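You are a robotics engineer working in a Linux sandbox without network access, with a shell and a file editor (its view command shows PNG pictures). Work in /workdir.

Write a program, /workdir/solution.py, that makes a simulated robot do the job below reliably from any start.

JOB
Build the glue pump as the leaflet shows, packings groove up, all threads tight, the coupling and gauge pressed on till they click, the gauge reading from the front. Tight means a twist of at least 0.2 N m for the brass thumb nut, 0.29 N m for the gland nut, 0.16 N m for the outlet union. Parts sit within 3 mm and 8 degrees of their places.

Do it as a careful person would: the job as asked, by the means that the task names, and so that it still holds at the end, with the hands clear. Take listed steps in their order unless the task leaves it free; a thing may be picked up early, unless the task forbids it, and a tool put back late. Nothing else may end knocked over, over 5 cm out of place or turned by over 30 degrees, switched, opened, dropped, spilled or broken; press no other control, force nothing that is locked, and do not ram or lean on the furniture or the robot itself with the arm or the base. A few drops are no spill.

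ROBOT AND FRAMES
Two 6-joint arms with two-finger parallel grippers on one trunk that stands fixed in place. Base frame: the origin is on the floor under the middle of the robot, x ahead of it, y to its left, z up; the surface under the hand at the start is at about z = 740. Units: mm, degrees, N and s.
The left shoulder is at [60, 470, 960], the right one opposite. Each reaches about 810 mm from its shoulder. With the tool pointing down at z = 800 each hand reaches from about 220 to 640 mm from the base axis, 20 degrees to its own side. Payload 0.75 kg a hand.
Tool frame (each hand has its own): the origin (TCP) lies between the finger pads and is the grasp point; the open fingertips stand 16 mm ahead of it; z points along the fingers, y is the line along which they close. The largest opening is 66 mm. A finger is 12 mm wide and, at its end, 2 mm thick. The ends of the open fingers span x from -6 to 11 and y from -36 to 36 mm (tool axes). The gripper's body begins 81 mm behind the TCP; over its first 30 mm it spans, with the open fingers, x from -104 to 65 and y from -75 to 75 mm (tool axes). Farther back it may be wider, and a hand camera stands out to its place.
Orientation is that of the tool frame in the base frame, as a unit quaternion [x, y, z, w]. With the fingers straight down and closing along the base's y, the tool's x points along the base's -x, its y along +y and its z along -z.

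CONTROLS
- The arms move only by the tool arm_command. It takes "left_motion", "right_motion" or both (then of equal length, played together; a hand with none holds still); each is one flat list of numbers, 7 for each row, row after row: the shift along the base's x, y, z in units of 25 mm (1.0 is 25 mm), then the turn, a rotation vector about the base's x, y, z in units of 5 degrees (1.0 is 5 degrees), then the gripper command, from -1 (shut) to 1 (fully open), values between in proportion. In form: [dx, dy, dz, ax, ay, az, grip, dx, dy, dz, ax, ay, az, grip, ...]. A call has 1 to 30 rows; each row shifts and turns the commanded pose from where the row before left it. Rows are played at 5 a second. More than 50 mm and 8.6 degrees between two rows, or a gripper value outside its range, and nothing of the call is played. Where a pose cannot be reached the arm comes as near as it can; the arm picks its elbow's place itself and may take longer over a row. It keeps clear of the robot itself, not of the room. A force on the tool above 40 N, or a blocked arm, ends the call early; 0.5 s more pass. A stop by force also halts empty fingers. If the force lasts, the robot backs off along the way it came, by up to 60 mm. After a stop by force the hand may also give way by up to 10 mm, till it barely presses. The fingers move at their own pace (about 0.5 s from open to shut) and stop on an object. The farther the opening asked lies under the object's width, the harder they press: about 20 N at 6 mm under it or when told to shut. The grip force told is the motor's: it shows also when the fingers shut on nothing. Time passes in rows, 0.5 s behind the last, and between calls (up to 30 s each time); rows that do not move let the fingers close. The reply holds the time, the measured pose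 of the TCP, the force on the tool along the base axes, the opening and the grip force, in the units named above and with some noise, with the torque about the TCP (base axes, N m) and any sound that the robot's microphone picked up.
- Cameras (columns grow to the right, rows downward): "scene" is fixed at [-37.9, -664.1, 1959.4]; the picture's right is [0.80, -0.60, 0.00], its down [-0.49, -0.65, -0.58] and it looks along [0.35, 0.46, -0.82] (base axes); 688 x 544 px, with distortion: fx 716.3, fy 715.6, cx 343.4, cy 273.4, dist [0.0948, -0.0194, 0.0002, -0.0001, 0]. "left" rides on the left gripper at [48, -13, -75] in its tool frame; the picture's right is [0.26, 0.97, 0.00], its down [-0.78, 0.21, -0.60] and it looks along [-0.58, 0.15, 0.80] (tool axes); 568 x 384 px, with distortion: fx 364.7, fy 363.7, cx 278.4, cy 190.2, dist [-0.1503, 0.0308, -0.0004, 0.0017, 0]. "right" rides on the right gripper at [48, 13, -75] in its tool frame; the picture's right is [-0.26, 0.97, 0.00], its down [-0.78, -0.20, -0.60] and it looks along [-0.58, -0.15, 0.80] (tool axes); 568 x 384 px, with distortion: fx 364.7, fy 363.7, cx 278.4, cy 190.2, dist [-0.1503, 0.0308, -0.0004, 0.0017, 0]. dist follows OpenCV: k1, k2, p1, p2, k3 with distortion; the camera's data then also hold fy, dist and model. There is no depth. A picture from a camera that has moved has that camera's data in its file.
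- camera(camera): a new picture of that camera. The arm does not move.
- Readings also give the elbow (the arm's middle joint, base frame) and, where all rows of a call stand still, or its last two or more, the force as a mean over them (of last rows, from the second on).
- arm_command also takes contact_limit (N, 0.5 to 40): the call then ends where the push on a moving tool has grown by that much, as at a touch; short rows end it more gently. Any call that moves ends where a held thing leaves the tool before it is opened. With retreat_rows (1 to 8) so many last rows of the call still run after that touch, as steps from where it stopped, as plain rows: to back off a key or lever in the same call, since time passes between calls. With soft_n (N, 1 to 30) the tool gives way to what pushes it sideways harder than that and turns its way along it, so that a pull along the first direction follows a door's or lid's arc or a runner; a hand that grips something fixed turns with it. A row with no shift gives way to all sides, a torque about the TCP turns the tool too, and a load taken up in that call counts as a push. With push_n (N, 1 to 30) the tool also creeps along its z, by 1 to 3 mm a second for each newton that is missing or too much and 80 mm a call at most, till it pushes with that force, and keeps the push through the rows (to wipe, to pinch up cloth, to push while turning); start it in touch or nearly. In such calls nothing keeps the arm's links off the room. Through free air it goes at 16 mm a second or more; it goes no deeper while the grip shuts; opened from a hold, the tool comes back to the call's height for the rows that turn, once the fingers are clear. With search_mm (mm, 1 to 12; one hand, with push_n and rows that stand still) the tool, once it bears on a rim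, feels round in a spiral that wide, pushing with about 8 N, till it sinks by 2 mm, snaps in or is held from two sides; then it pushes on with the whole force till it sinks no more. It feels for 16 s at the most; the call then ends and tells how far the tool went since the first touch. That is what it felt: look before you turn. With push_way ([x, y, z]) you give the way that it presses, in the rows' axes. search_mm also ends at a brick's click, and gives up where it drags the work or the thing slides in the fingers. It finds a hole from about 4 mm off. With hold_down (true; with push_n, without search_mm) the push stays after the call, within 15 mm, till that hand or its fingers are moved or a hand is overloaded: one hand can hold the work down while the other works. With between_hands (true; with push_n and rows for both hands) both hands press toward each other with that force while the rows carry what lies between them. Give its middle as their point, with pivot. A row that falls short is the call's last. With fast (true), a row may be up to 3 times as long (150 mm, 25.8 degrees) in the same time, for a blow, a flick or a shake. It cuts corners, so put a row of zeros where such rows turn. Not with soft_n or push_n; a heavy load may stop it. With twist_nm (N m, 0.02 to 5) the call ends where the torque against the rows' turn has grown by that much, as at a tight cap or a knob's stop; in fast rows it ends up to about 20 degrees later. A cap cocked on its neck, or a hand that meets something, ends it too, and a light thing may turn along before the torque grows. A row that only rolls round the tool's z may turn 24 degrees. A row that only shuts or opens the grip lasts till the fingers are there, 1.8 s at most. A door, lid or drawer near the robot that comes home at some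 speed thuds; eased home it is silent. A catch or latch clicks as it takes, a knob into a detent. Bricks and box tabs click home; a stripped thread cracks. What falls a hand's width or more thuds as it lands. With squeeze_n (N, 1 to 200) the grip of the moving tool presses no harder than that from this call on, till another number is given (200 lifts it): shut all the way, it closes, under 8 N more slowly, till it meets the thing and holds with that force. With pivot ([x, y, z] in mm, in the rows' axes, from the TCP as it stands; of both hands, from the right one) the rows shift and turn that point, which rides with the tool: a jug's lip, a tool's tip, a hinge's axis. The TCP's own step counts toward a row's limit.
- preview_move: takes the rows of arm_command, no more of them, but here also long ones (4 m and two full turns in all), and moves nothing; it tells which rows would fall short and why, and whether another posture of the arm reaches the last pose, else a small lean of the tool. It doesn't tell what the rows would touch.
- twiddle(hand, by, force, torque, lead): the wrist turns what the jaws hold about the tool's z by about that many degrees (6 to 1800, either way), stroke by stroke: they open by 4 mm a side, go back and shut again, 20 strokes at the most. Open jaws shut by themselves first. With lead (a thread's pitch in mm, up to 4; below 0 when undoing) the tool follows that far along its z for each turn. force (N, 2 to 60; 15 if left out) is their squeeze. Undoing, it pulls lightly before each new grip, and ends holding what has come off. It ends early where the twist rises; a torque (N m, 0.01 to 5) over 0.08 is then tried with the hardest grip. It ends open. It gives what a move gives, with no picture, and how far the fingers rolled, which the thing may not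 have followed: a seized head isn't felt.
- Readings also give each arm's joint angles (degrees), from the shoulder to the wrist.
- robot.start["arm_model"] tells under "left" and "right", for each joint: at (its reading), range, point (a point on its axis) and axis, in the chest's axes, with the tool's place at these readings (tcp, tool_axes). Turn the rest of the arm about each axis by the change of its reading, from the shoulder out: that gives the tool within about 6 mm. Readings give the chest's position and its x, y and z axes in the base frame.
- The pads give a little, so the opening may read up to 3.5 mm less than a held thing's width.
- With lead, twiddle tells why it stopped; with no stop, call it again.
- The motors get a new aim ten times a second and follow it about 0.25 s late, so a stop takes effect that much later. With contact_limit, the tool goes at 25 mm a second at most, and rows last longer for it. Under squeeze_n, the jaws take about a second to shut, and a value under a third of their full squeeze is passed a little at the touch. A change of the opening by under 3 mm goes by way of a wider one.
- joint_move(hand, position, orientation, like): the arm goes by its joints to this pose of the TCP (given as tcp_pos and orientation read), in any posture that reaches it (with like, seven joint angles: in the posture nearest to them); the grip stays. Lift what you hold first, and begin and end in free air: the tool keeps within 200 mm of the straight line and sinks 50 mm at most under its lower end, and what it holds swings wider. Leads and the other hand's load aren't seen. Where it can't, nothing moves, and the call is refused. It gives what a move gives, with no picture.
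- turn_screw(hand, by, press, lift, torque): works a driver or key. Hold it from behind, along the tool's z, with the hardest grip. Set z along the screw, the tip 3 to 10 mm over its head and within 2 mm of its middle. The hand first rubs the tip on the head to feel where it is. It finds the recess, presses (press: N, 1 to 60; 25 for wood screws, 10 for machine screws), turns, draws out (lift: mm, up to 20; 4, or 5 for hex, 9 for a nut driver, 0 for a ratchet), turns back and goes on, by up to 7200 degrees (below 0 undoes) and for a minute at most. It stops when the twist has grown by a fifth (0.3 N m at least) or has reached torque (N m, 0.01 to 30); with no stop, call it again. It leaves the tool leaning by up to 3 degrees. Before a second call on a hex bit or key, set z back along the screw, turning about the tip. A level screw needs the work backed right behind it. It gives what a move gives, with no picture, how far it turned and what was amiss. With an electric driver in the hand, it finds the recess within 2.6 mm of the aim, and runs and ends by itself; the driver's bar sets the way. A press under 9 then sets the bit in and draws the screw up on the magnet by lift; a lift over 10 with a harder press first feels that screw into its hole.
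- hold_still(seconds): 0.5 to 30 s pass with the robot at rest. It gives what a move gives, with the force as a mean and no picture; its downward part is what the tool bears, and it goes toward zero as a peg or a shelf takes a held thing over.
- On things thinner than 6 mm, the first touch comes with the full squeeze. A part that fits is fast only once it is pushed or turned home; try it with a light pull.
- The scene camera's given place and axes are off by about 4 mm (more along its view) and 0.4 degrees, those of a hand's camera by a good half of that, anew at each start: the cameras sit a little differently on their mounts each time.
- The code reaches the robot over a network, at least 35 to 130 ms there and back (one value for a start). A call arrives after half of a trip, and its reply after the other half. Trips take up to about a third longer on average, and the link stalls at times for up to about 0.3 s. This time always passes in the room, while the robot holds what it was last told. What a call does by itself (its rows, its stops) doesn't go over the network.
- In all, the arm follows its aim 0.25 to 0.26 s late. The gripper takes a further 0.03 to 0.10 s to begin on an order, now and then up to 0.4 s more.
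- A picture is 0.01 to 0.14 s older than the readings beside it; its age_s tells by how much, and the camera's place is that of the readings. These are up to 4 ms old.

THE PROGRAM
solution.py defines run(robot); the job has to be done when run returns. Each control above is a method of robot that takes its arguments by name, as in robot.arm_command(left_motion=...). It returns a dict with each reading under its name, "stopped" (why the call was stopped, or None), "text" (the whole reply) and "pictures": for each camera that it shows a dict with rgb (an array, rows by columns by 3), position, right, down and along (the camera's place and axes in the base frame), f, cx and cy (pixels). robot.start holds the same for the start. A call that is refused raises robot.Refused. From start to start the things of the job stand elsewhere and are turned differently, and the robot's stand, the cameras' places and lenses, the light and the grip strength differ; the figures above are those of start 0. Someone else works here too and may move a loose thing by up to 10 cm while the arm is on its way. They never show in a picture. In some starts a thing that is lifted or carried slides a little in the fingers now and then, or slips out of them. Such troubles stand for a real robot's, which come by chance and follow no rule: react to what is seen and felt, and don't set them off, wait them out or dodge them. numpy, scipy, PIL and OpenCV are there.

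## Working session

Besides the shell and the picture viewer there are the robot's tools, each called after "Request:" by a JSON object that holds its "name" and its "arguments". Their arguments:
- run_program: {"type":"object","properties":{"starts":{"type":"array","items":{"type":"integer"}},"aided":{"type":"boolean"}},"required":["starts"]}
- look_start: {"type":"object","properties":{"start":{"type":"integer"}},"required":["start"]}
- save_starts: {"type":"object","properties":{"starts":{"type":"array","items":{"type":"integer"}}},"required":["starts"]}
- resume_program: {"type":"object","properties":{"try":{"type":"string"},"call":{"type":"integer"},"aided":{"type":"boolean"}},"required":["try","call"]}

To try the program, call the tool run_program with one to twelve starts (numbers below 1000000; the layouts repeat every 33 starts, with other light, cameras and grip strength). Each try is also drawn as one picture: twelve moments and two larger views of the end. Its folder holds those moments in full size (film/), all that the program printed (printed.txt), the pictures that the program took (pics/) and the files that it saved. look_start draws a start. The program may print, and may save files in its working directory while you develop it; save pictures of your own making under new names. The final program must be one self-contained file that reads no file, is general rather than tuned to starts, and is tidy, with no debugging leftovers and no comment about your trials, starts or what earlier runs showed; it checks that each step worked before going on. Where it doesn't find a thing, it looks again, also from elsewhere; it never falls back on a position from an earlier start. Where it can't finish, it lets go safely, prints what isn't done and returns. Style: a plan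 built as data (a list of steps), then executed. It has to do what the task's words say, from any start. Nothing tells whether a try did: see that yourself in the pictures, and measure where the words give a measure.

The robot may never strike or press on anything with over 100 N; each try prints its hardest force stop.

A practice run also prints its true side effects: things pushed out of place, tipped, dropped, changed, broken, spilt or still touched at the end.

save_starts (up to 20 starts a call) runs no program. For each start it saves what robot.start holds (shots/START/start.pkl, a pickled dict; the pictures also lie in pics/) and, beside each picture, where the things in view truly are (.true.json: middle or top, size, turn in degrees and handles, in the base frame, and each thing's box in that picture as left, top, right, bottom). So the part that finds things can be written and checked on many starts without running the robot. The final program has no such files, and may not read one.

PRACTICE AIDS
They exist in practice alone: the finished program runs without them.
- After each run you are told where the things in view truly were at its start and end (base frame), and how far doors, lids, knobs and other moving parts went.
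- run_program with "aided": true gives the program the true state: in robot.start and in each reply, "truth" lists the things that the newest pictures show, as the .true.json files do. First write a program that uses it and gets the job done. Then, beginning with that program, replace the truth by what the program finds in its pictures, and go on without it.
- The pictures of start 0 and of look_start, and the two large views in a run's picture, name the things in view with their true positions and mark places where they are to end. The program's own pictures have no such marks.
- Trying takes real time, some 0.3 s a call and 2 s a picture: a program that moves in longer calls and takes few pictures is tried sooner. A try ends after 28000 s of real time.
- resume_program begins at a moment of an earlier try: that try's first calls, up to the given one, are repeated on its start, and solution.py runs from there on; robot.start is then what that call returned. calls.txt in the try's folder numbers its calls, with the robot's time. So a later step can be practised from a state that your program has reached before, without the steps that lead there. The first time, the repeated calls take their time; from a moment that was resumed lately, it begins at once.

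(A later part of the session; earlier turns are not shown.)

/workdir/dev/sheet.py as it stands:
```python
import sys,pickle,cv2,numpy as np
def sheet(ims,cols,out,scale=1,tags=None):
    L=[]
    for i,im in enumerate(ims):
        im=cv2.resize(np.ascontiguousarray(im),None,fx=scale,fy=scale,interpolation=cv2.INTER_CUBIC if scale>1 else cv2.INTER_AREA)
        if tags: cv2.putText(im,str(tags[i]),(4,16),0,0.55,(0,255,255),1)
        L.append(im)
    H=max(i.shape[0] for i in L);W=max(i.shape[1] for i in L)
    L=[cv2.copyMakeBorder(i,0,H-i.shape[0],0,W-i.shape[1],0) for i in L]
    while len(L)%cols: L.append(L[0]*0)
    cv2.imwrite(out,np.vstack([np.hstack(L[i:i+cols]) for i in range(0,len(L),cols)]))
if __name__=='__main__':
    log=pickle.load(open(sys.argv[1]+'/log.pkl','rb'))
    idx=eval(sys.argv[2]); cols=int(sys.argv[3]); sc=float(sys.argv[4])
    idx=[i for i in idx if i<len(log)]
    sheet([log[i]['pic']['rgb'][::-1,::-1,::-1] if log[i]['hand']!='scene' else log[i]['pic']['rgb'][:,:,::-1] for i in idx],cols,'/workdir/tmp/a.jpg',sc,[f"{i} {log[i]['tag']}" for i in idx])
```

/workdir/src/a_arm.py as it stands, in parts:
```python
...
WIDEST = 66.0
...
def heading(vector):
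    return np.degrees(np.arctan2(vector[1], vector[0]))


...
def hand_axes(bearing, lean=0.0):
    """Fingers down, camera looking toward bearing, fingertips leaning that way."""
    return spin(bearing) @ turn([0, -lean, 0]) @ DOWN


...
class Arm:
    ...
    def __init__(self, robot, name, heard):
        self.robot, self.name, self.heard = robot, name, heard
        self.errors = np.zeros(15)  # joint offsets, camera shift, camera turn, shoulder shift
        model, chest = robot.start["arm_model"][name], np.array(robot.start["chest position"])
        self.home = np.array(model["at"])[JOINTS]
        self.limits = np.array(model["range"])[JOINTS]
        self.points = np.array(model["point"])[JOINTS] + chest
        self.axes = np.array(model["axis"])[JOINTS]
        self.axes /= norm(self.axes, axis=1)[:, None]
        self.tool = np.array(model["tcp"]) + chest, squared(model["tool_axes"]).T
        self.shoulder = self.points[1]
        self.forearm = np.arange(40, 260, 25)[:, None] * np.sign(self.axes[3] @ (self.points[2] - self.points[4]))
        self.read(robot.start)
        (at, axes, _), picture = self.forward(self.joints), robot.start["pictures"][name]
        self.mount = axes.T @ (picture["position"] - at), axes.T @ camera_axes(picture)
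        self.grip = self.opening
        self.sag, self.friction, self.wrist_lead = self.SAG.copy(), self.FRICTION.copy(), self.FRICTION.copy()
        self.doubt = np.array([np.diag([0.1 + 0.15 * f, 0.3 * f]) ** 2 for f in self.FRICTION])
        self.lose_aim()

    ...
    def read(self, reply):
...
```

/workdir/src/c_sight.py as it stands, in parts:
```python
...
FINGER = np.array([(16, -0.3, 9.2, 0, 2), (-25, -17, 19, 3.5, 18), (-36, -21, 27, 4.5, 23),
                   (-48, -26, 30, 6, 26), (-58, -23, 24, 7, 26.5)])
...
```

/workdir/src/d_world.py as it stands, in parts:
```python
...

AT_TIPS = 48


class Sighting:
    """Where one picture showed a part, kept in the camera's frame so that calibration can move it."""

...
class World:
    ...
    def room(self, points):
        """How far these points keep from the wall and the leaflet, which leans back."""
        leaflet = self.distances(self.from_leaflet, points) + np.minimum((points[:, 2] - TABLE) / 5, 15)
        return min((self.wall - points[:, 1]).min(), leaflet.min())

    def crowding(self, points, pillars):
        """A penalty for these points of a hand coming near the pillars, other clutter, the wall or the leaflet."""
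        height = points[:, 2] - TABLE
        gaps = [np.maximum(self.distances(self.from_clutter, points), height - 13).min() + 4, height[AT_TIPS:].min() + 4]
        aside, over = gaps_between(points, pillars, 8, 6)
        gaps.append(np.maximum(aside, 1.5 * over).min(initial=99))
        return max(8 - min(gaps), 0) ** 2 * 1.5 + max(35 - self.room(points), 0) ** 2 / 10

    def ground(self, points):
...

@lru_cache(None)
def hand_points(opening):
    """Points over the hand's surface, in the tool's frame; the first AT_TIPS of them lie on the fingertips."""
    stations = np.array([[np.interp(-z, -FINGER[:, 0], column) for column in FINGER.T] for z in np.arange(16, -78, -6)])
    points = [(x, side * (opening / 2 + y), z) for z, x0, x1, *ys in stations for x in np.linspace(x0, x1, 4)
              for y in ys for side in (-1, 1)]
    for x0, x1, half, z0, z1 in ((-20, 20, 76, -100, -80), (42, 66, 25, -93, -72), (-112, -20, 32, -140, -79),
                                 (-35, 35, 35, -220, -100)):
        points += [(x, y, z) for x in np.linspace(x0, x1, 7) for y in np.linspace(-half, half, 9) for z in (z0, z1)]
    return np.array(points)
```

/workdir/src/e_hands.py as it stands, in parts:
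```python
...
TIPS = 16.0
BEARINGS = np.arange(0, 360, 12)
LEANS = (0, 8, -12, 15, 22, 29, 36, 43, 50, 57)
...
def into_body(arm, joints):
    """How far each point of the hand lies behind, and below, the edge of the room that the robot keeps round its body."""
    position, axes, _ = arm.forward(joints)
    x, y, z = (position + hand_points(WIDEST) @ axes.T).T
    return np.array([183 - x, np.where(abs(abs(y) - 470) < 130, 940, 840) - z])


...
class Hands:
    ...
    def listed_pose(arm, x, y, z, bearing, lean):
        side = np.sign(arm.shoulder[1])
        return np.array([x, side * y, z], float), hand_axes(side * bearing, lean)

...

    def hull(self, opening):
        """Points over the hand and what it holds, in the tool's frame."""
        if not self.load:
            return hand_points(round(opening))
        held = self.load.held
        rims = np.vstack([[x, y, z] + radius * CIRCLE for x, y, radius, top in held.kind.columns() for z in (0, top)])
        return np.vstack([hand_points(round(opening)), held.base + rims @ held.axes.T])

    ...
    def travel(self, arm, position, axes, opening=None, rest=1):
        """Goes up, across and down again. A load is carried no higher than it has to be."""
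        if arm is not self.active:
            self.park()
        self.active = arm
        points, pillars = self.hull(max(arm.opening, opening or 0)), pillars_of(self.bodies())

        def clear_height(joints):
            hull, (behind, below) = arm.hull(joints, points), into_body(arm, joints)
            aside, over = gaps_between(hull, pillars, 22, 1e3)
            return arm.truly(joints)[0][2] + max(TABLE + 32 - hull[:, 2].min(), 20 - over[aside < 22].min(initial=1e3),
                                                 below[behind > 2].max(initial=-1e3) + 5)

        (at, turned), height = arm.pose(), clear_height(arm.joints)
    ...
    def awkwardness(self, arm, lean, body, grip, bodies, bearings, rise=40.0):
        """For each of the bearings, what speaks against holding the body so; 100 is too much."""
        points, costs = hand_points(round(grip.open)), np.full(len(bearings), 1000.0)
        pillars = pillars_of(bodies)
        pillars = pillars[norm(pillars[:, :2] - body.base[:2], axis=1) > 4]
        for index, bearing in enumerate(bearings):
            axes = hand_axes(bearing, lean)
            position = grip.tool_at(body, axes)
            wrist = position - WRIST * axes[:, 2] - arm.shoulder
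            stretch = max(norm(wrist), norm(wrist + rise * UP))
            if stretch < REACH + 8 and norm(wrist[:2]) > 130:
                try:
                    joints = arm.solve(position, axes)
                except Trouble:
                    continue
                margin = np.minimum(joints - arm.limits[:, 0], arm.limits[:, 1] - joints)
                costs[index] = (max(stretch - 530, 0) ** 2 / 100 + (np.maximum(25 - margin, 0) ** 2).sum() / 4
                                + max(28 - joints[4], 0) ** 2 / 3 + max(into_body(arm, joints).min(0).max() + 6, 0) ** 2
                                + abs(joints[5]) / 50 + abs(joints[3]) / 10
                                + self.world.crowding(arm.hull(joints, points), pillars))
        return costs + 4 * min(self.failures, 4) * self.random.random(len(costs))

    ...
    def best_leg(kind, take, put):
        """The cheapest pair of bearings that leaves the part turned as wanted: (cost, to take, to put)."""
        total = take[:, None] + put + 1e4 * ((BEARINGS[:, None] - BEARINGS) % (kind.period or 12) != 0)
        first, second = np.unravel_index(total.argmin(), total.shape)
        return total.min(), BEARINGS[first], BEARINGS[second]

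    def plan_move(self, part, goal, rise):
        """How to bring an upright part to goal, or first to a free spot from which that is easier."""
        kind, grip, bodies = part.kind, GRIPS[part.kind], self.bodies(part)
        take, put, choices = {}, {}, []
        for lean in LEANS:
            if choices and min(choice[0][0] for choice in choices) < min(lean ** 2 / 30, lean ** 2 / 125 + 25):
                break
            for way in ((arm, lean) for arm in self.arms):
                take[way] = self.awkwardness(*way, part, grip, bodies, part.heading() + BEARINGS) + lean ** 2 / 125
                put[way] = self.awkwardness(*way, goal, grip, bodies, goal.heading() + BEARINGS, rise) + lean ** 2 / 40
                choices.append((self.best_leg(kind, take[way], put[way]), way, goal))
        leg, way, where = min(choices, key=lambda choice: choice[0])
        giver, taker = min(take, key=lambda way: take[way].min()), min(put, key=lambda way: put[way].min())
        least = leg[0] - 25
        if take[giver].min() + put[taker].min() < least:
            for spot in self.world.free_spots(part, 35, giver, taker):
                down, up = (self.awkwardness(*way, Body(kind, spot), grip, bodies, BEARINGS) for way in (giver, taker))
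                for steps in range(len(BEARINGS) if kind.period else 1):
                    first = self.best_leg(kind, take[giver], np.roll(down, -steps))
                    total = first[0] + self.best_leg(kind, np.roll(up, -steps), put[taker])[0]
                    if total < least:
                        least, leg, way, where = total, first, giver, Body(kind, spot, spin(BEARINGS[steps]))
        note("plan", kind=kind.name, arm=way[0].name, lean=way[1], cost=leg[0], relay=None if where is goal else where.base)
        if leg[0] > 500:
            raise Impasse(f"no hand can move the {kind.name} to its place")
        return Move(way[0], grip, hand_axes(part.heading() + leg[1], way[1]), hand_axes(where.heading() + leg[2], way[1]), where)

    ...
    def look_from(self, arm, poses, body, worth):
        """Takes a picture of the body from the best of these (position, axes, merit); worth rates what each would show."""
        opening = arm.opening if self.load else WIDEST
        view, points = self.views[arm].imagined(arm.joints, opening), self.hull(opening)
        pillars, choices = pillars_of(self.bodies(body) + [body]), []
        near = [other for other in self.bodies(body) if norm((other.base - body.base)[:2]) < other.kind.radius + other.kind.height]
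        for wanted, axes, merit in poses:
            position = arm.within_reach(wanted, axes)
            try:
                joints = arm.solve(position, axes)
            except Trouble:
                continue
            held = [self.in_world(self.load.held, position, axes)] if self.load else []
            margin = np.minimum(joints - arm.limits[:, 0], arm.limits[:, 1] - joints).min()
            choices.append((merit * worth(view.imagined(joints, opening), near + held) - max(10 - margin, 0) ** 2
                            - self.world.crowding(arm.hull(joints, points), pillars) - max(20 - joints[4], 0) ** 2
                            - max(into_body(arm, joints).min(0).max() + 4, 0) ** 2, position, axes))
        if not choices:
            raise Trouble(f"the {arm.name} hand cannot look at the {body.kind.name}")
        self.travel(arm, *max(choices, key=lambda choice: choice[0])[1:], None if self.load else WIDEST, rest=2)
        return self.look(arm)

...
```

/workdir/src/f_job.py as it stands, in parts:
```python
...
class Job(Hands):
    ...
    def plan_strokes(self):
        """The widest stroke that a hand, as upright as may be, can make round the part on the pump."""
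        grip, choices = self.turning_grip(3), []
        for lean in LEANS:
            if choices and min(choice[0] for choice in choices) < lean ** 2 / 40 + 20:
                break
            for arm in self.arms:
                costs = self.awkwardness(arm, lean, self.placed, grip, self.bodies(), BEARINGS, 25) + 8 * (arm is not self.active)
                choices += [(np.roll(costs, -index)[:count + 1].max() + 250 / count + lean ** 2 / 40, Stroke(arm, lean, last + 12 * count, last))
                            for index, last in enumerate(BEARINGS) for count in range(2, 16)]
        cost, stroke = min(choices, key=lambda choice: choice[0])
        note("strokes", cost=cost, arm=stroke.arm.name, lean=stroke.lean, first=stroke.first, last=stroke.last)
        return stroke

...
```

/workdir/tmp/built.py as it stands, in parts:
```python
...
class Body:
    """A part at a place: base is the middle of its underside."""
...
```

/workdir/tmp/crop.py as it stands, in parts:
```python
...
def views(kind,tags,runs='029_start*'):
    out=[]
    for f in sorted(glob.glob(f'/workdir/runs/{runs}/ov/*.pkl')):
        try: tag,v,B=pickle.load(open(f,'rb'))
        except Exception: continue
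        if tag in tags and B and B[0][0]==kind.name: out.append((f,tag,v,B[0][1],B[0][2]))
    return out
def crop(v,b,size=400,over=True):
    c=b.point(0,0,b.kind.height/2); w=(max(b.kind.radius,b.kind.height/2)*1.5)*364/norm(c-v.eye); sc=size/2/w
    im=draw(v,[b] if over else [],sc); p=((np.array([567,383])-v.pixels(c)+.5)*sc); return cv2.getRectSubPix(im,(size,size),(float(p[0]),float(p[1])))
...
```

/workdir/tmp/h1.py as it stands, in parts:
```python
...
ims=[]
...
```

```bash
cd /workdir; cp -r src src_v3; cat dev/lab.py dev/mock.py | head -330; cat tmp/refine.py; cat tmp/g2.py
```

```text
"""development harness: notes, overlays, checkpoints"""
import sys,pickle,time,builtins,os; sys.path[:0]=['/workdir/dev','/workdir/src']
import numpy as np,cv2
np.set_printoptions(suppress=True,precision=1,linewidth=200,floatmode='fixed')
LOG=[]; N=[0]
class Rec:
    def __init__(s,robot): s._r=robot; s.start=robot.start; s.Refused=robot.Refused; s.n=0; s.last=None; s.log=[]
    def __getattr__(s,n):
        if n.startswith('__'): raise AttributeError(n)
        f=getattr(s._r,n)
        def g(**kw):
            r=f(**kw); s.n+=1; s.last=r
            if 'truth' in r: s.truth=r['truth']
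            t=r['text']; extra=[l for l in t.split('\n') if not any(l.startswith(k) for k in('clock','left_','right_','chest'))]
            with open('replies.txt','a') as o: o.write(f"{s.n} {n} {({k:v for k,v in kw.items() if 'motion' not in k})} t={r.get('clock')} {' | '.join(extra) if n!='camera' else ''}\n")
            return r
        return g
ROBOT=[None]
def fmt(v): return f'{v:.2f}' if isinstance(v,(float,np.floating)) else str(v)
def lab_truth(robot,goal):
    return ' '.join(f"{t['name'].split()[-1]}({t['centre'][0]:.0f},{t['centre'][1]:.0f},{t['centre'][2]-740:.0f} t{t['tilt']} y{t['yaw']:.0f})" for t in getattr(robot,'truth',[]) if NAMES.get(t['name'])==goal.kind.name and np.linalg.norm(np.array(t['centre'][:2])-goal.base[:2])<25)
NAMES={'pump foot':'pump foot','ceramic valve seat':'valve seat','large steel ball':'large ball','brass ball cage':'ball cage','pump cylinder':'cylinder','orange gasket':'gasket','pump piston':'piston','top casting':'top casting','support ring':'support ring','blue packing':'blue packing','white packing':'white packing','small steel ball':'small ball','brass thumb nut':'thumb nut','gland nut':'gland nut','red rod coupling':'coupling','outlet union':'outlet union','pressure gauge':'gauge'}
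builtins.lab_truth=lab_truth
def lab_where(job,at):
    a=job.active; return dict(d=a.rates(job.load.held.base)[0]-at,F=np.array(a.reply[a.name+'_contact_force']),op=a.opening)
builtins.lab_where=lab_where
builtins.lab_fits=lambda fits,step:' '.join(f"{f.support:.2f}@{f.base[2]-740-step.at[2]:.0f}" for f in fits)
def note(tag,view=None,*bodies,**kw):
    if 'state' in kw:
        job=kw['state']; k=len(job.world.pump.kind.pieces)-6
        with open(f'cp_{k}.pkl','wb') as f: P(f).dump((ROBOT[0].n,job))
        kw=dict(step=k,clock=job.active.reply['clock'] if job.active else 0)
    s=f"{ROBOT[0].n if ROBOT[0] else ''} {tag} "+' '.join(f'[{b.kind.name} {b.base} s{b.support:.2f} v{b.shown:.2f}]' for b in bodies)+' '+' '.join(f'{k}={fmt(v)}' for k,v in kw.items())
    if view is not None:
        N[0]+=1; s+=f' #{N[0]}'; sc=1.5; W=np.array([567,383]); im=cv2.resize(np.ascontiguousarray(view.rgb[::-1,::-1,::-1]),None,fx=sc,fy=sc,interpolation=cv2.INTER_CUBIC)
        for b in bodies:
            for p in view.edges(b,[o for o in bodies if o is not b],5)[1]: cv2.circle(im,tuple(((W-p+.5)*sc*16-8).astype(int).tolist()),12,(255,0,255),-1,cv2.LINE_AA,4)
        os.makedirs('ov',exist_ok=True); cv2.putText(im,f'{N[0]} {tag}',(5,20),0,.7,(0,255,255),2); cv2.imwrite(f'ov/{N[0]:03d}.jpg',im)
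        r=view.arm.robot; view.arm.robot=None
        pickle.dump((tag,view,[(b.kind.name,b.base,b.axes) for b in bodies]),open(f'ov/{N[0]:03d}.pkl','wb')); view.arm.robot=r
    with open('notes.txt','a') as o: o.write(s+'\n')
builtins.note=note
import b_shapes
KINDS={k.name:k for k in vars(b_shapes).values() if isinstance(k,b_shapes.Kind)}
class P(pickle.Pickler):
    def persistent_id(s,o):
        if isinstance(o,Rec): return 'robot'
        if isinstance(o,b_shapes.Kind) and KINDS.get(o.name) is o: return o.name
        if isinstance(o,np.ndarray) and o.shape[:2]==(384,568): return 'none'
class U(pickle.Unpickler):
    def persistent_load(s,i): return ROBOT[0] if i=='robot' else None if i=='none' else KINDS[i]
def save(name,state):
    with open(f'cp_{name}.pkl','wb') as f: P(f).dump((ROBOT[0].n,state))
    note('checkpoint '+str(name))
def restore(path):
    n,state=U(open(path,'rb')).load()
    if ROBOT[0]: ROBOT[0].n=n
    return state
def begin(robot): ROBOT[0]=Rec(robot); return ROBOT[0]
import a_arm
_follow=a_arm.Arm.go
def follow(self,path,*a,**kw):
    q0=self.joints.copy(); a0=self.aim.copy(); r=_follow(self,path,*a,**kw)
    with open('follow.txt','a') as o: o.write(f"{ROBOT[0].n if ROBOT[0] else 0} {self.name[0]} n{len(path)} "+' '.join(k+'='+','.join(f'{x:.2f}' for x in v) for k,v in dict(want=path[-1]-q0,daim=self.aim-a0,got=self.joints-q0,lead=self.aim-self.joints,sag=self.sag,fr=self.friction,q=self.joints).items())+'\n')
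    return r
a_arm.Arm.go=follow
"""offline dry run of the planner: no contacts, no vision"""
import sys,pickle,json,glob,time,os,builtins; sys.path[:0]=['/workdir/dev','/workdir/src']
import lab; from f_job import *
import f_job,c_sight,e_hands,a_arm
KIND={n:lab.KINDS[k] for n,k in lab.NAMES.items()}
def things(s):
    T={}
    for f in glob.glob(f'/workdir/shots/{s}/pics/*.true.json'):
        d=json.load(open(f))
        for t in (d if isinstance(d,list) else d['things']): T[t['name'],round(t['centre'][0]/4),round(t['centre'][1]/4)]=t
    return list(T.values())
class Mock:
    class Refused(Exception): pass
    def __init__(s,n):
        s.start=pickle.load(open(f'/workdir/shots/{n}/start.pkl','rb')); s.start.setdefault('text',''); s.k={h:Arm(s,h,[]) for h in('left','right')}
        s.q={h:a.joints.copy() for h,a in s.k.items()}; s.c={h:a.forward(a.joints)[:2] for h,a in s.k.items()}; s.a=dict(s.q); s.op={h:66. for h in s.k}; s.t=0; s.n=0; s.job=None; s.worst={}
    def reply(s,text=''):
        r=dict(stopped=None,text=text,clock=round(s.t))
        for h,a in s.k.items():
            p,R,_=a.forward(s.q[h]); r.update({h+'_tcp_pos':p,h+'_orientation':Rotation.from_matrix(R).as_quat(),h+'_joint angles':np.insert(s.q[h],2,0).tolist(),h+'_opening':s.op[h],h+'_contact_force':np.zeros(3),h+'_wrist_torque':np.zeros(3),h+'_finger_force':0})
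        return r
    def move(s,h):
        a=s.k[h]; s.a[h]=a.inverse(*s.c[h],s.a[h]); sh=a.shares(s.q[h]); c=s.a[h]-sh[0]*a.SAG; s.q[h]=np.clip(s.q[h],c-sh[1]*a.FRICTION,c+sh[1]*a.FRICTION)
        s.bad('limit',-np.minimum(s.a[h]-a.limits[:,0],a.limits[:,1]-s.a[h]).min()); s.bad('body',into_body(a,s.q[h]).min(0).max()-3)
        if s.job and s.job.world.parts:
            p,R,_=a.forward(s.q[h]); P=p+hand_points(s.op[h])@R.T; W=s.job.world; x,y,r,top=pillars_of(s.job.bodies()).T[:,:,None]
            far=(np.hypot(x-p[0],y-p[1])>35)[:,0]
            s.bad('hit',-np.maximum(np.hypot(P[:,0]-x,P[:,1]-y)-r,P[:,2]-top)[far].min()+2)
            s.bad('wall',P[:,1].max()-W.wall+5); s.bad('leaflet',-(W.distances(W.from_leaflet,P)+np.minimum((P[:,2]-TABLE)/5,40))[P[:,2]<1010].min(initial=99)); s.bad('table',TABLE-P[:,2].min())
    def bad(s,k,v):
        if v>0: s.worst[k]=max(s.worst.get(k,0),round(v))
    def arm_command(s,left_motion=None,right_motion=None,fast=False,**kw):
        h='left' if left_motion else 'right'; rows=np.reshape(left_motion or right_motion,(-1,7)); s.n+=1; m=3 if fast else 1
        assert len(rows)<=30
        if (norm(rows[:,:3],axis=1)*25>50*m).any() or (norm(rows[:,3:6],axis=1)*5>8.6*m).any(): raise s.Refused('row too long')
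        for r in rows:
            p,R=s.c[h]; s.c[h]=(p+r[:3]*25,turn(r[3:6]*5)@R); s.op[h]=(r[6]+1)*33 or s.width; s.move(h); s.t+=.2
        s.t+=.6; r=s.reply()
        if 'twist_nm' in kw and s.job.turned>360*s.step.thread[0]-100: r['stopped']='the torque grew'
        return r
    def joint_move(s,hand,position,orientation,like):
        s.c[hand]=np.array(position),Rotation.from_quat(orientation).as_matrix(); s.move(hand); s.t+=1; return s.reply()
    def hold_still(s,seconds): return s.reply()
    def camera(s,camera):
        a=s.k[camera]; p,R,_=a.forward(s.q[camera]); C=R@a.mount[1]; s.pics+=1
        return dict(pictures={camera:dict(s.start['pictures'][camera],position=p+R@a.mount[0],right=C[:,0],down=C[:,1],along=C[:,2])})
    pics=0; width=20
def fit(self,guess,others=(),*a,near=None,**kw):
    b=Body(guess.kind,guess.base,guess.axes); b.support=.1 if guess.kind in SUNKEN and kw.get('doubt',[0])[0]==.7 else .6; b.shown=self.edges(b,others,8,near)[3] if kw.get('doubt',[0])[0]!=.7 or guess.base[2]<TABLE+ROB[0].step.at[2]+1 else 0; return b
ROB=[None]
View.fit=fit; World.find_heading=staticmethod(lambda *a:None)
View.needle=lambda self,g:np.arange(360)==int(NEEDLE+heading(g.axes[:,0]))%360
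Grip.holds=lambda s,o:True; Arm.is_empty=lambda s:False
def survey(job):
    M=job.robot; W=job.world; T=things(M.layout); rng=np.random.default_rng(M.layout)
    for a in job.arms: a.regain_aim(); a.go(a.swing(*job.listed_pose(a,*PARK))); job.look(a)
    for t in T:
        k=KIND.get(t['name'])
        if k:
            ax=spin(t['yaw']); b=np.r_[t['centre'][:2],TABLE]-(ax@[0,11,0] if k is FOOT else 0)
            if sum(p.kind is k for p in W.parts)<LOOSE.get(k,1) and all(norm(p.base-b)>10 for p in W.parts): W.parts.append(Body(k,b,ax))
    for k,c in LOOSE.items():
        while sum(p.kind is k for p in W.parts)<c:
            b=np.r_[rng.uniform(230,540),rng.uniform(-400,550),TABLE]
            if all(norm(p.base-b)>p.kind.radius+k.radius+35 for p in W.parts): W.parts.append(Body(k,b,spin(rng.uniform(0,360))))
    W.pump=next(p for p in W.parts if p.kind is FOOT)
    W.marked=W.bare
    W.wall=max(max(p.base[1] for p in W.parts)+70,600); F=W.pump.base; leaf=(W.GRID[...,0]>max(F[0]+170,575))&(abs(W.GRID[...,1]-F[1])<150)
    for p in W.parts: leaf&=norm(W.GRID-p.base,axis=2)>70
    W.from_leaflet=(ndimage.distance_transform_edt(~leaf)-ndimage.distance_transform_edt(leaf))*5; W.from_clutter=W.from_leaflet*0+99
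Job.survey=survey
def dry(n,verbose):
    M=ROB[0]=Mock(n); M.layout=n; job=M.job=Job(M); out=[]; st={'turned':0}
    def note(tag,view=None,*b,**kw):
        if tag=='plan': out.append(f"{kw['arm'][0]}{kw['lean']}:{kw['cost']:.0f}{'R' if kw['relay'] is not None else ''}")
        if tag=='strokes': out.append(f"S{kw['arm'][0]}{kw['lean']}/{kw['first']-kw['last']}:{kw['cost']:.0f}"); st['turned']=0
        if tag=='stroke': st['turned']=kw['turned']
        if tag=='TROUBLE': out.append('!'+str(kw['why']))
        if tag in('aim','pick') and b[0].shown<(.15 if tag=='aim' else .6): out.append(f'{tag}{b[0].shown:.2f}')
    builtins.note=note; Arm.push=lambda s,*a:s.heard.append('snap') if job.placed else None
    job.survey(); t0=time.time(); line=[]
    for step in PLAN:
        M.worst={}; M.step=step; out.clear(); M.width=GRIPS[step.kind].width
        try: job.carry_out(step)
        except Impasse as t: out.append('FAIL '+str(t)); job.load=job.placed=None; job.world.pump.kind=pump_of([*job.world.pump.kind.pieces,(step.kind,step.at)])
        line.append(step.kind.name.split()[-1][:4]+' '+' '.join(out)+(str(M.worst).replace("'",'').replace(' ','') if M.worst else ''))
    print(n,f't={M.t:.0f} calls={M.n} pics={M.pics} cpu={time.time()-t0:.0f} |',' | '.join(line),flush=True)
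if __name__=='__main__':
    builtins.print_=print; f_job.print=lambda *a:None
    for n in sys.argv[1:]: dry(int(n),0)
import sys; sys.path[:0]=['/workdir/tmp']
from crop import *
def tune(K,make,p,steps,V,rounds=2):
    for f,tag,v,b,ax in V: v.__dict__['pic']=v.picture
    def score(p,show=False):
        k=make(*p); F=[v.fit(Body(k,b,ax),reach=0,doubt=(4,4,.7 if tag=='pick' else 2,.01,.01,1) if tag!='held' else (3,3,2,3,3,1)) for f,tag,v,b,ax in V]
        if show: print(' '.join(f'{x.support:.2f}' for x in F)); return F
        return np.mean([x.support for x in F])
    print('start',round(score(p),3))
    for it in range(rounds):
        for i,d in enumerate(steps):
            if d: p[i]=round(max([p[i]+k*d for k in(-2,-1,0,1,2)],key=lambda x:score(p[:i]+[x]+p[i+1:])),2)
        print(K.name,p,round(score(p),3),flush=True)
    F=score(p,True); return [crop(v,x) for (f,tag,v,b,ax),x in zip(V,F)]
View.picture=property(lambda s:s.__dict__['pic'] if 'pic' in s.__dict__ else cv2.GaussianBlur(s.rgb.astype(np.float32),(0,0),.7))
def some(K,n,ok=lambda f:True):
    V=[x for x in views(K,['pick','held']) if ok(x[0]) and x[2].fit(Body(K,x[3],x[4])).support>.28]
    return [V[i] for i in np.unique(np.linspace(0,len(V)-1,n).astype(int))]
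w=sys.argv[1]
if w=='gauge': ims=tune(GAUGE,lambda a,b,c,d,e,f:Kind('g','white',(30,0,20),[(0,a),(b,a),(c,d),(c,d-2,0),(f,d-2,0),(f,e),(19.5,e-2,0),(11.5,e-2,0),(11.5,0)]),[30,20,22.4,29.5,15,22],[.2,.15,.15,.4,.7,.25],some(GAUGE,10,lambda f:not('start8' in f and int(f[-7:-4])>109)))
if w=='cyl': ims=tune(CYLINDER,lambda a,b,c,d,f:Kind('g','steel',(76,20,22),[(a,0,0),(a,76),(b,76),(b,c),(d,c),(d,c-3,0),(f,c-3,0),(f,0)]),[19.5,22,62,27,24],[.15,.12,.4,.2,.3],some(CYLINDER,10))
sheet(ims[:4],4,f'/workdir/tmp/r_{w}.jpg')
import sys,pickle,re,json; sys.path[:0]=['/workdir/dev','/workdir/src']
import lab; from f_job import *
tag,v0,bs=pickle.load(open('/workdir/runs/033_start2/ov/003.pkl','rb'))
pump=Body(FOOT,*bs[0][1:]); part=Body(SEAT,*bs[1][1:])
hb=(part.base-v0.at)@v0.hand; ha=v0.hand.T@part.axes
p=json.load(open('/workdir/runs/034_start2/pics/077_left.json')); p['rgb']=cv2.imread('/workdir/runs/034_start2/pics/077_left.png')[...,::-1].copy()
v=View(v0.arm,p); print(v0.arm.errors.round(2), v0.joints, v.joints)
held=Body(SEAT,v.at+v.hand@hb,v.hand@ha)
s=v.fit(held,reach=3,doubt=(2,1.5,1,1,3,3),frame=v.hand); print('held',s.base,s.base-held.base,s.support)
q=v.fit(pump,[s],6,(2,2,1,.01,.01,.6),near=(pump.point(0,0,26),32)); print('pump',q.base,q.base-pump.base,q.support)
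q2=v.fit(pump,[s],6,(3,3,3,2,2,2)); print('pump all',q2.base,q2.base-pump.base,q2.support,turn_between(pump.axes,q2.axes))
q3=v0.fit(pump,[part],6,(3,3,3,2,2,2)); print('pump all aim',q3.base,q3.base-pump.base,q3.support,turn_between(pump.axes,q3.axes))
import os; os.chdir('/workdir/tmp'); note('x',v,q,s)
```

```bash
cd /workdir; python3 - <<'EOF'
import re
def sub(path, old, new, count=1):
    s=open(path).read(); assert s.count(old)>=1, (path, old); assert count!=1 or s.count(old)==1,(path,old,s.count(old)); open(path,'w').write(s.replace(old,new))
W='src/d_world.py'; H='src/e_hands.py'; A='src/a_arm.py'; J='src/f_job.py'
s=open(W).read(); i=s.index('@lru_cache(None)\ndef hand_points')
s=s[:i]+'''@lru_cache(None)
def hand_points(opening, side):
    """Points over the surface of that side's hand, in the tool's frame; the first AT_TIPS of them lie on the fingertips."""
    stations = np.array([[np.interp(-z, -FINGER[:, 0], column) for column in FINGER.T] for z in np.arange(16, -60, -6)])
    points = [[(x, finger * (opening / 2 + y), z) for z, x0, x1, *ys in stations for x in np.linspace(x0, x1, 4)
               for y in ys for finger in (-1, 1)]]
    for *spans, step in HAND:
        ticks = [np.linspace(low, high, int((high - low) / step) + 2) for low, high in spans]
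        grid = np.stack(np.meshgrid(*ticks), -1).reshape(-1, 3)
        outside = (grid[:, 2] == spans[2][1]) | np.isin(grid[:, 0], spans[0]) | np.isin(grid[:, 1], spans[1])
        points.append(grid[outside] * [1, -side, 1])
    return np.vstack(points)
'''
open(W,'w').write(s)
sub(W,'''AT_TIPS = 48
''','''AT_TIPS = 48
# Boxes that hold the right hand behind its fingers: their spans along the tool's axes, and a spacing for points on them.
HAND = [((-18, 19), (-76, 76), (-100, -71), 6.5), ((19, 42), (-26, 26), (-100, -81), 7), ((41, 66), (2, 24), (-93, -70), 6),
        ((-110, -18), (-30, 30), (-140, -89), 14), ((-35, 35), (-35, 35), (-220, -100), 18)]
''')
sub(W,'''        gaps.append(np.maximum(aside, 1.5 * over).min(initial=99))
        return max(8 - min(gaps), 0) ** 2 * 1.5 + max(35 - self.room(points), 0) ** 2 / 10
''','''        gap = min(gaps + [np.maximum(aside, 1.5 * over).min(initial=99)])
        return max(8 - gap, 0) ** 2 * 1.5 + 300 * max(1 - gap, 0) + max(35 - self.room(points), 0) ** 2 / 10
''')
sub(A,'''        self.shoulder = self.points[1]
''','''        self.shoulder, self.side = self.points[1], np.sign(self.points[1, 1])
''')
sub(H,'hand_points(WIDEST)','hand_points(WIDEST, arm.side)')
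sub(H,'''        side = np.sign(arm.shoulder[1])
        return np.array([x, side * y, z], float), hand_axes(side * bearing, lean)''','''        return np.array([x, arm.side * y, z], float), hand_axes(arm.side * bearing, lean)''')
sub(H,'''    def hull(self, opening):
        """Points over the hand and what it holds, in the tool's frame."""
        if not self.load:
            return hand_points(round(opening))
''','''    def hull(self, arm, opening):
        """Points over the hand and what it holds, in the tool's frame."""
        points = hand_points(round(opening), arm.side)
        if not self.load:
            return points
''')
sub(H,'np.vstack([hand_points(round(opening)), held','np.vstack([points, held')
sub(H,'self.hull(max(','self.hull(arm, max(')
sub(H,'self.hull(opening)','self.hull(arm, opening)')
sub(H,'hand_points(round(grip.open))','hand_points(round(grip.open), arm.side)')
sub(H,'BEARINGS = np.arange(0, 360, 12)','STRIDE = 10\nBEARINGS = np.arange(0, 360, STRIDE)')
sub(H,'(kind.period or 12)','(kind.period or STRIDE)')
sub(H,'''grip, bodies, goal.heading() + BEARINGS, rise) + lean ** 2 / 40
''','''grip, bodies, goal.heading() + BEARINGS, rise)
                put[way] += lean ** 2 / 40 + max(lean - 30, 0) ** 2 / 3
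''')
sub(J,'last + 12 * count','last + STRIDE * count')
sub(J,'250 / count','300 / count')
sub(J,'range(2, 16)','range(3, 19)')
sub('dev/mock.py','hand_points(s.op[h])','hand_points(s.op[h],a.side)')
EOF
python3 - <<'EOF'
import sys; sys.path[:0]=['/workdir/dev','/workdir/src']
import lab; from f_job import *
p=hand_points(40,1.0); print(len(p), p[(p[:,0]>45)][:,1].mean())
EOF
cat tmp/crop.py; cat tmp/h1.py
```

```text
1183 -13.0
import sys,pickle,glob; sys.path[:0]=['/workdir/dev','/workdir/src']
import lab; from f_job import *
from sheet import sheet
from data import draw
def views(kind,tags,runs='029_start*'):
    out=[]
    for f in sorted(glob.glob(f'/workdir/runs/{runs}/ov/*.pkl')):
        try: tag,v,B=pickle.load(open(f,'rb'))
        except Exception: continue
        if tag in tags and B and B[0][0]==kind.name: out.append((f,tag,v,B[0][1],B[0][2]))
    return out
def crop(v,b,size=400,over=True):
    c=b.point(0,0,b.kind.height/2); w=(max(b.kind.radius,b.kind.height/2)*1.5)*364/norm(c-v.eye); sc=size/2/w
    im=draw(v,[b] if over else [],sc); p=((np.array([567,383])-v.pixels(c)+.5)*sc); return cv2.getRectSubPix(im,(size,size),(float(p[0]),float(p[1])))
if __name__=='__main__':
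    K=eval(sys.argv[1]); V=views(K,sys.argv[2].split(',')); ims=[]
    for f,tag,v,b,ax in [V[i] for i in np.unique(np.linspace(0,len(V)-1,int(sys.argv[3])).astype(int))]:
        fit=v.fit(Body(K,b,ax),reach=3); im=crop(v,fit); cv2.putText(im,f'{f[23:-11]} {f[-7:-4]} {tag} {fit.support:.2f}',(4,16),0,.55,(0,255,255),1); ims.append(im)
    sheet(ims,4,'/workdir/tmp/a.jpg')
import sys,pickle; sys.path[:0]=['/workdir/dev','/workdir/src']
import lab; from f_job import *; from sheet import sheet
D=pickle.load(open('/workdir/runs/035_start13/hand.pkl','rb'))
ims=[]
for op,b,(at,ax),rgb,eye,axes,f,m,lens in D:
    v=View.__new__(View); v.eye,v.axes,v.focus,v.middle,v.lens=eye,axes,f,m,lens
    im=(255*(rgb[...,::-1]/255)**.5).astype(np.uint8).copy()
    for p in v.pixels(at+hand_points(round(op))@ax.T): cv2.circle(im,tuple(int(x) for x in p),1,(255,0,255),-1)
    ims.append(im[::-1,::-1])
sheet(ims,3,'/workdir/tmp/a.jpg',1,[f'{d[0]} {d[1]}' for d in D])
```

```bash
cd /workdir; sed -i 's/hand_points(round(op))/hand_points(round(op),SIDE)/; s/^ims=\[\]/ims=[]; SIDE=float(sys.argv[1])/' tmp/h1.py; head -c 1500 runs/035_start13/printed.txt; python3 tmp/h1.py 1; cat > tmp/e1.py <<'EOF'
import sys; sys.path[:0]=['/workdir/tmp']
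from crop import *
V=views(CASTING,['pick','inspect','held'],'033_start*')
print(len(V)); ims=[]
for f,tag,v,b,ax in V:
    fit=v.fit(Body(CASTING,b,ax),reach=2); print(f,tag,round(fit.support,2))
    if len(ims)<6 and tag!='held': ims.append(crop(v,fit,600))
sheet(ims,3,'/workdir/tmp/b.jpg')
EOF
python3 tmp/e1.py
```

```text
31
/workdir/runs/033_start0/ov/025.pkl pick 0.46
/workdir/runs/033_start0/ov/026.pkl held 0.57
/workdir/runs/033_start0/ov/028.pkl inspect 0.5
/workdir/runs/033_start12/ov/026.pkl pick 0.46
/workdir/runs/033_start12/ov/027.pkl held 0.46
/workdir/runs/033_start12/ov/029.pkl inspect 0.51
/workdir/runs/033_start13/ov/027.pkl pick 0.43
/workdir/runs/033_start13/ov/028.pkl held 0.51
/workdir/runs/033_start13/ov/030.pkl inspect 0.47
/workdir/runs/033_start19/ov/027.pkl pick 0.52
/workdir/runs/033_start19/ov/028.pkl held 0.46
/workdir/runs/033_start19/ov/030.pkl inspect 0.48
/workdir/runs/033_start24/ov/027.pkl pick 0.42
/workdir/runs/033_start24/ov/028.pkl held 0.52
/workdir/runs/033_start24/ov/030.pkl inspect 0.48
/workdir/runs/033_start27/ov/036.pkl pick 0.43
/workdir/runs/033_start27/ov/037.pkl held 0.29
/workdir/runs/033_start27/ov/039.pkl inspect 0.49
/workdir/runs/033_start28/ov/030.pkl pick 0.33
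/workdir/runs/033_start28/ov/032.pkl pick 0.33
/workdir/runs/033_start28/ov/033.pkl held 0.51
/workdir/runs/033_start28/ov/035.pkl held 0.22
/workdir/runs/033_start28/ov/037.pkl pick 0.32
/workdir/runs/033_start28/ov/038.pkl held 0.57
/workdir/runs/033_start28/ov/040.pkl inspect 0.44
/workdir/runs/033_start3/ov/025.pkl pick 0.43
/workdir/runs/033_start3/ov/026.pkl held 0.55
/workdir/runs/033_start3/ov/028.pkl inspect 0.49
/workdir/runs/033_start8/ov/029.pkl pick 0.48
/workdir/runs/033_start8/ov/030.pkl held 0.71
/workdir/runs/033_start8/ov/032.pkl inspect 0.5
```

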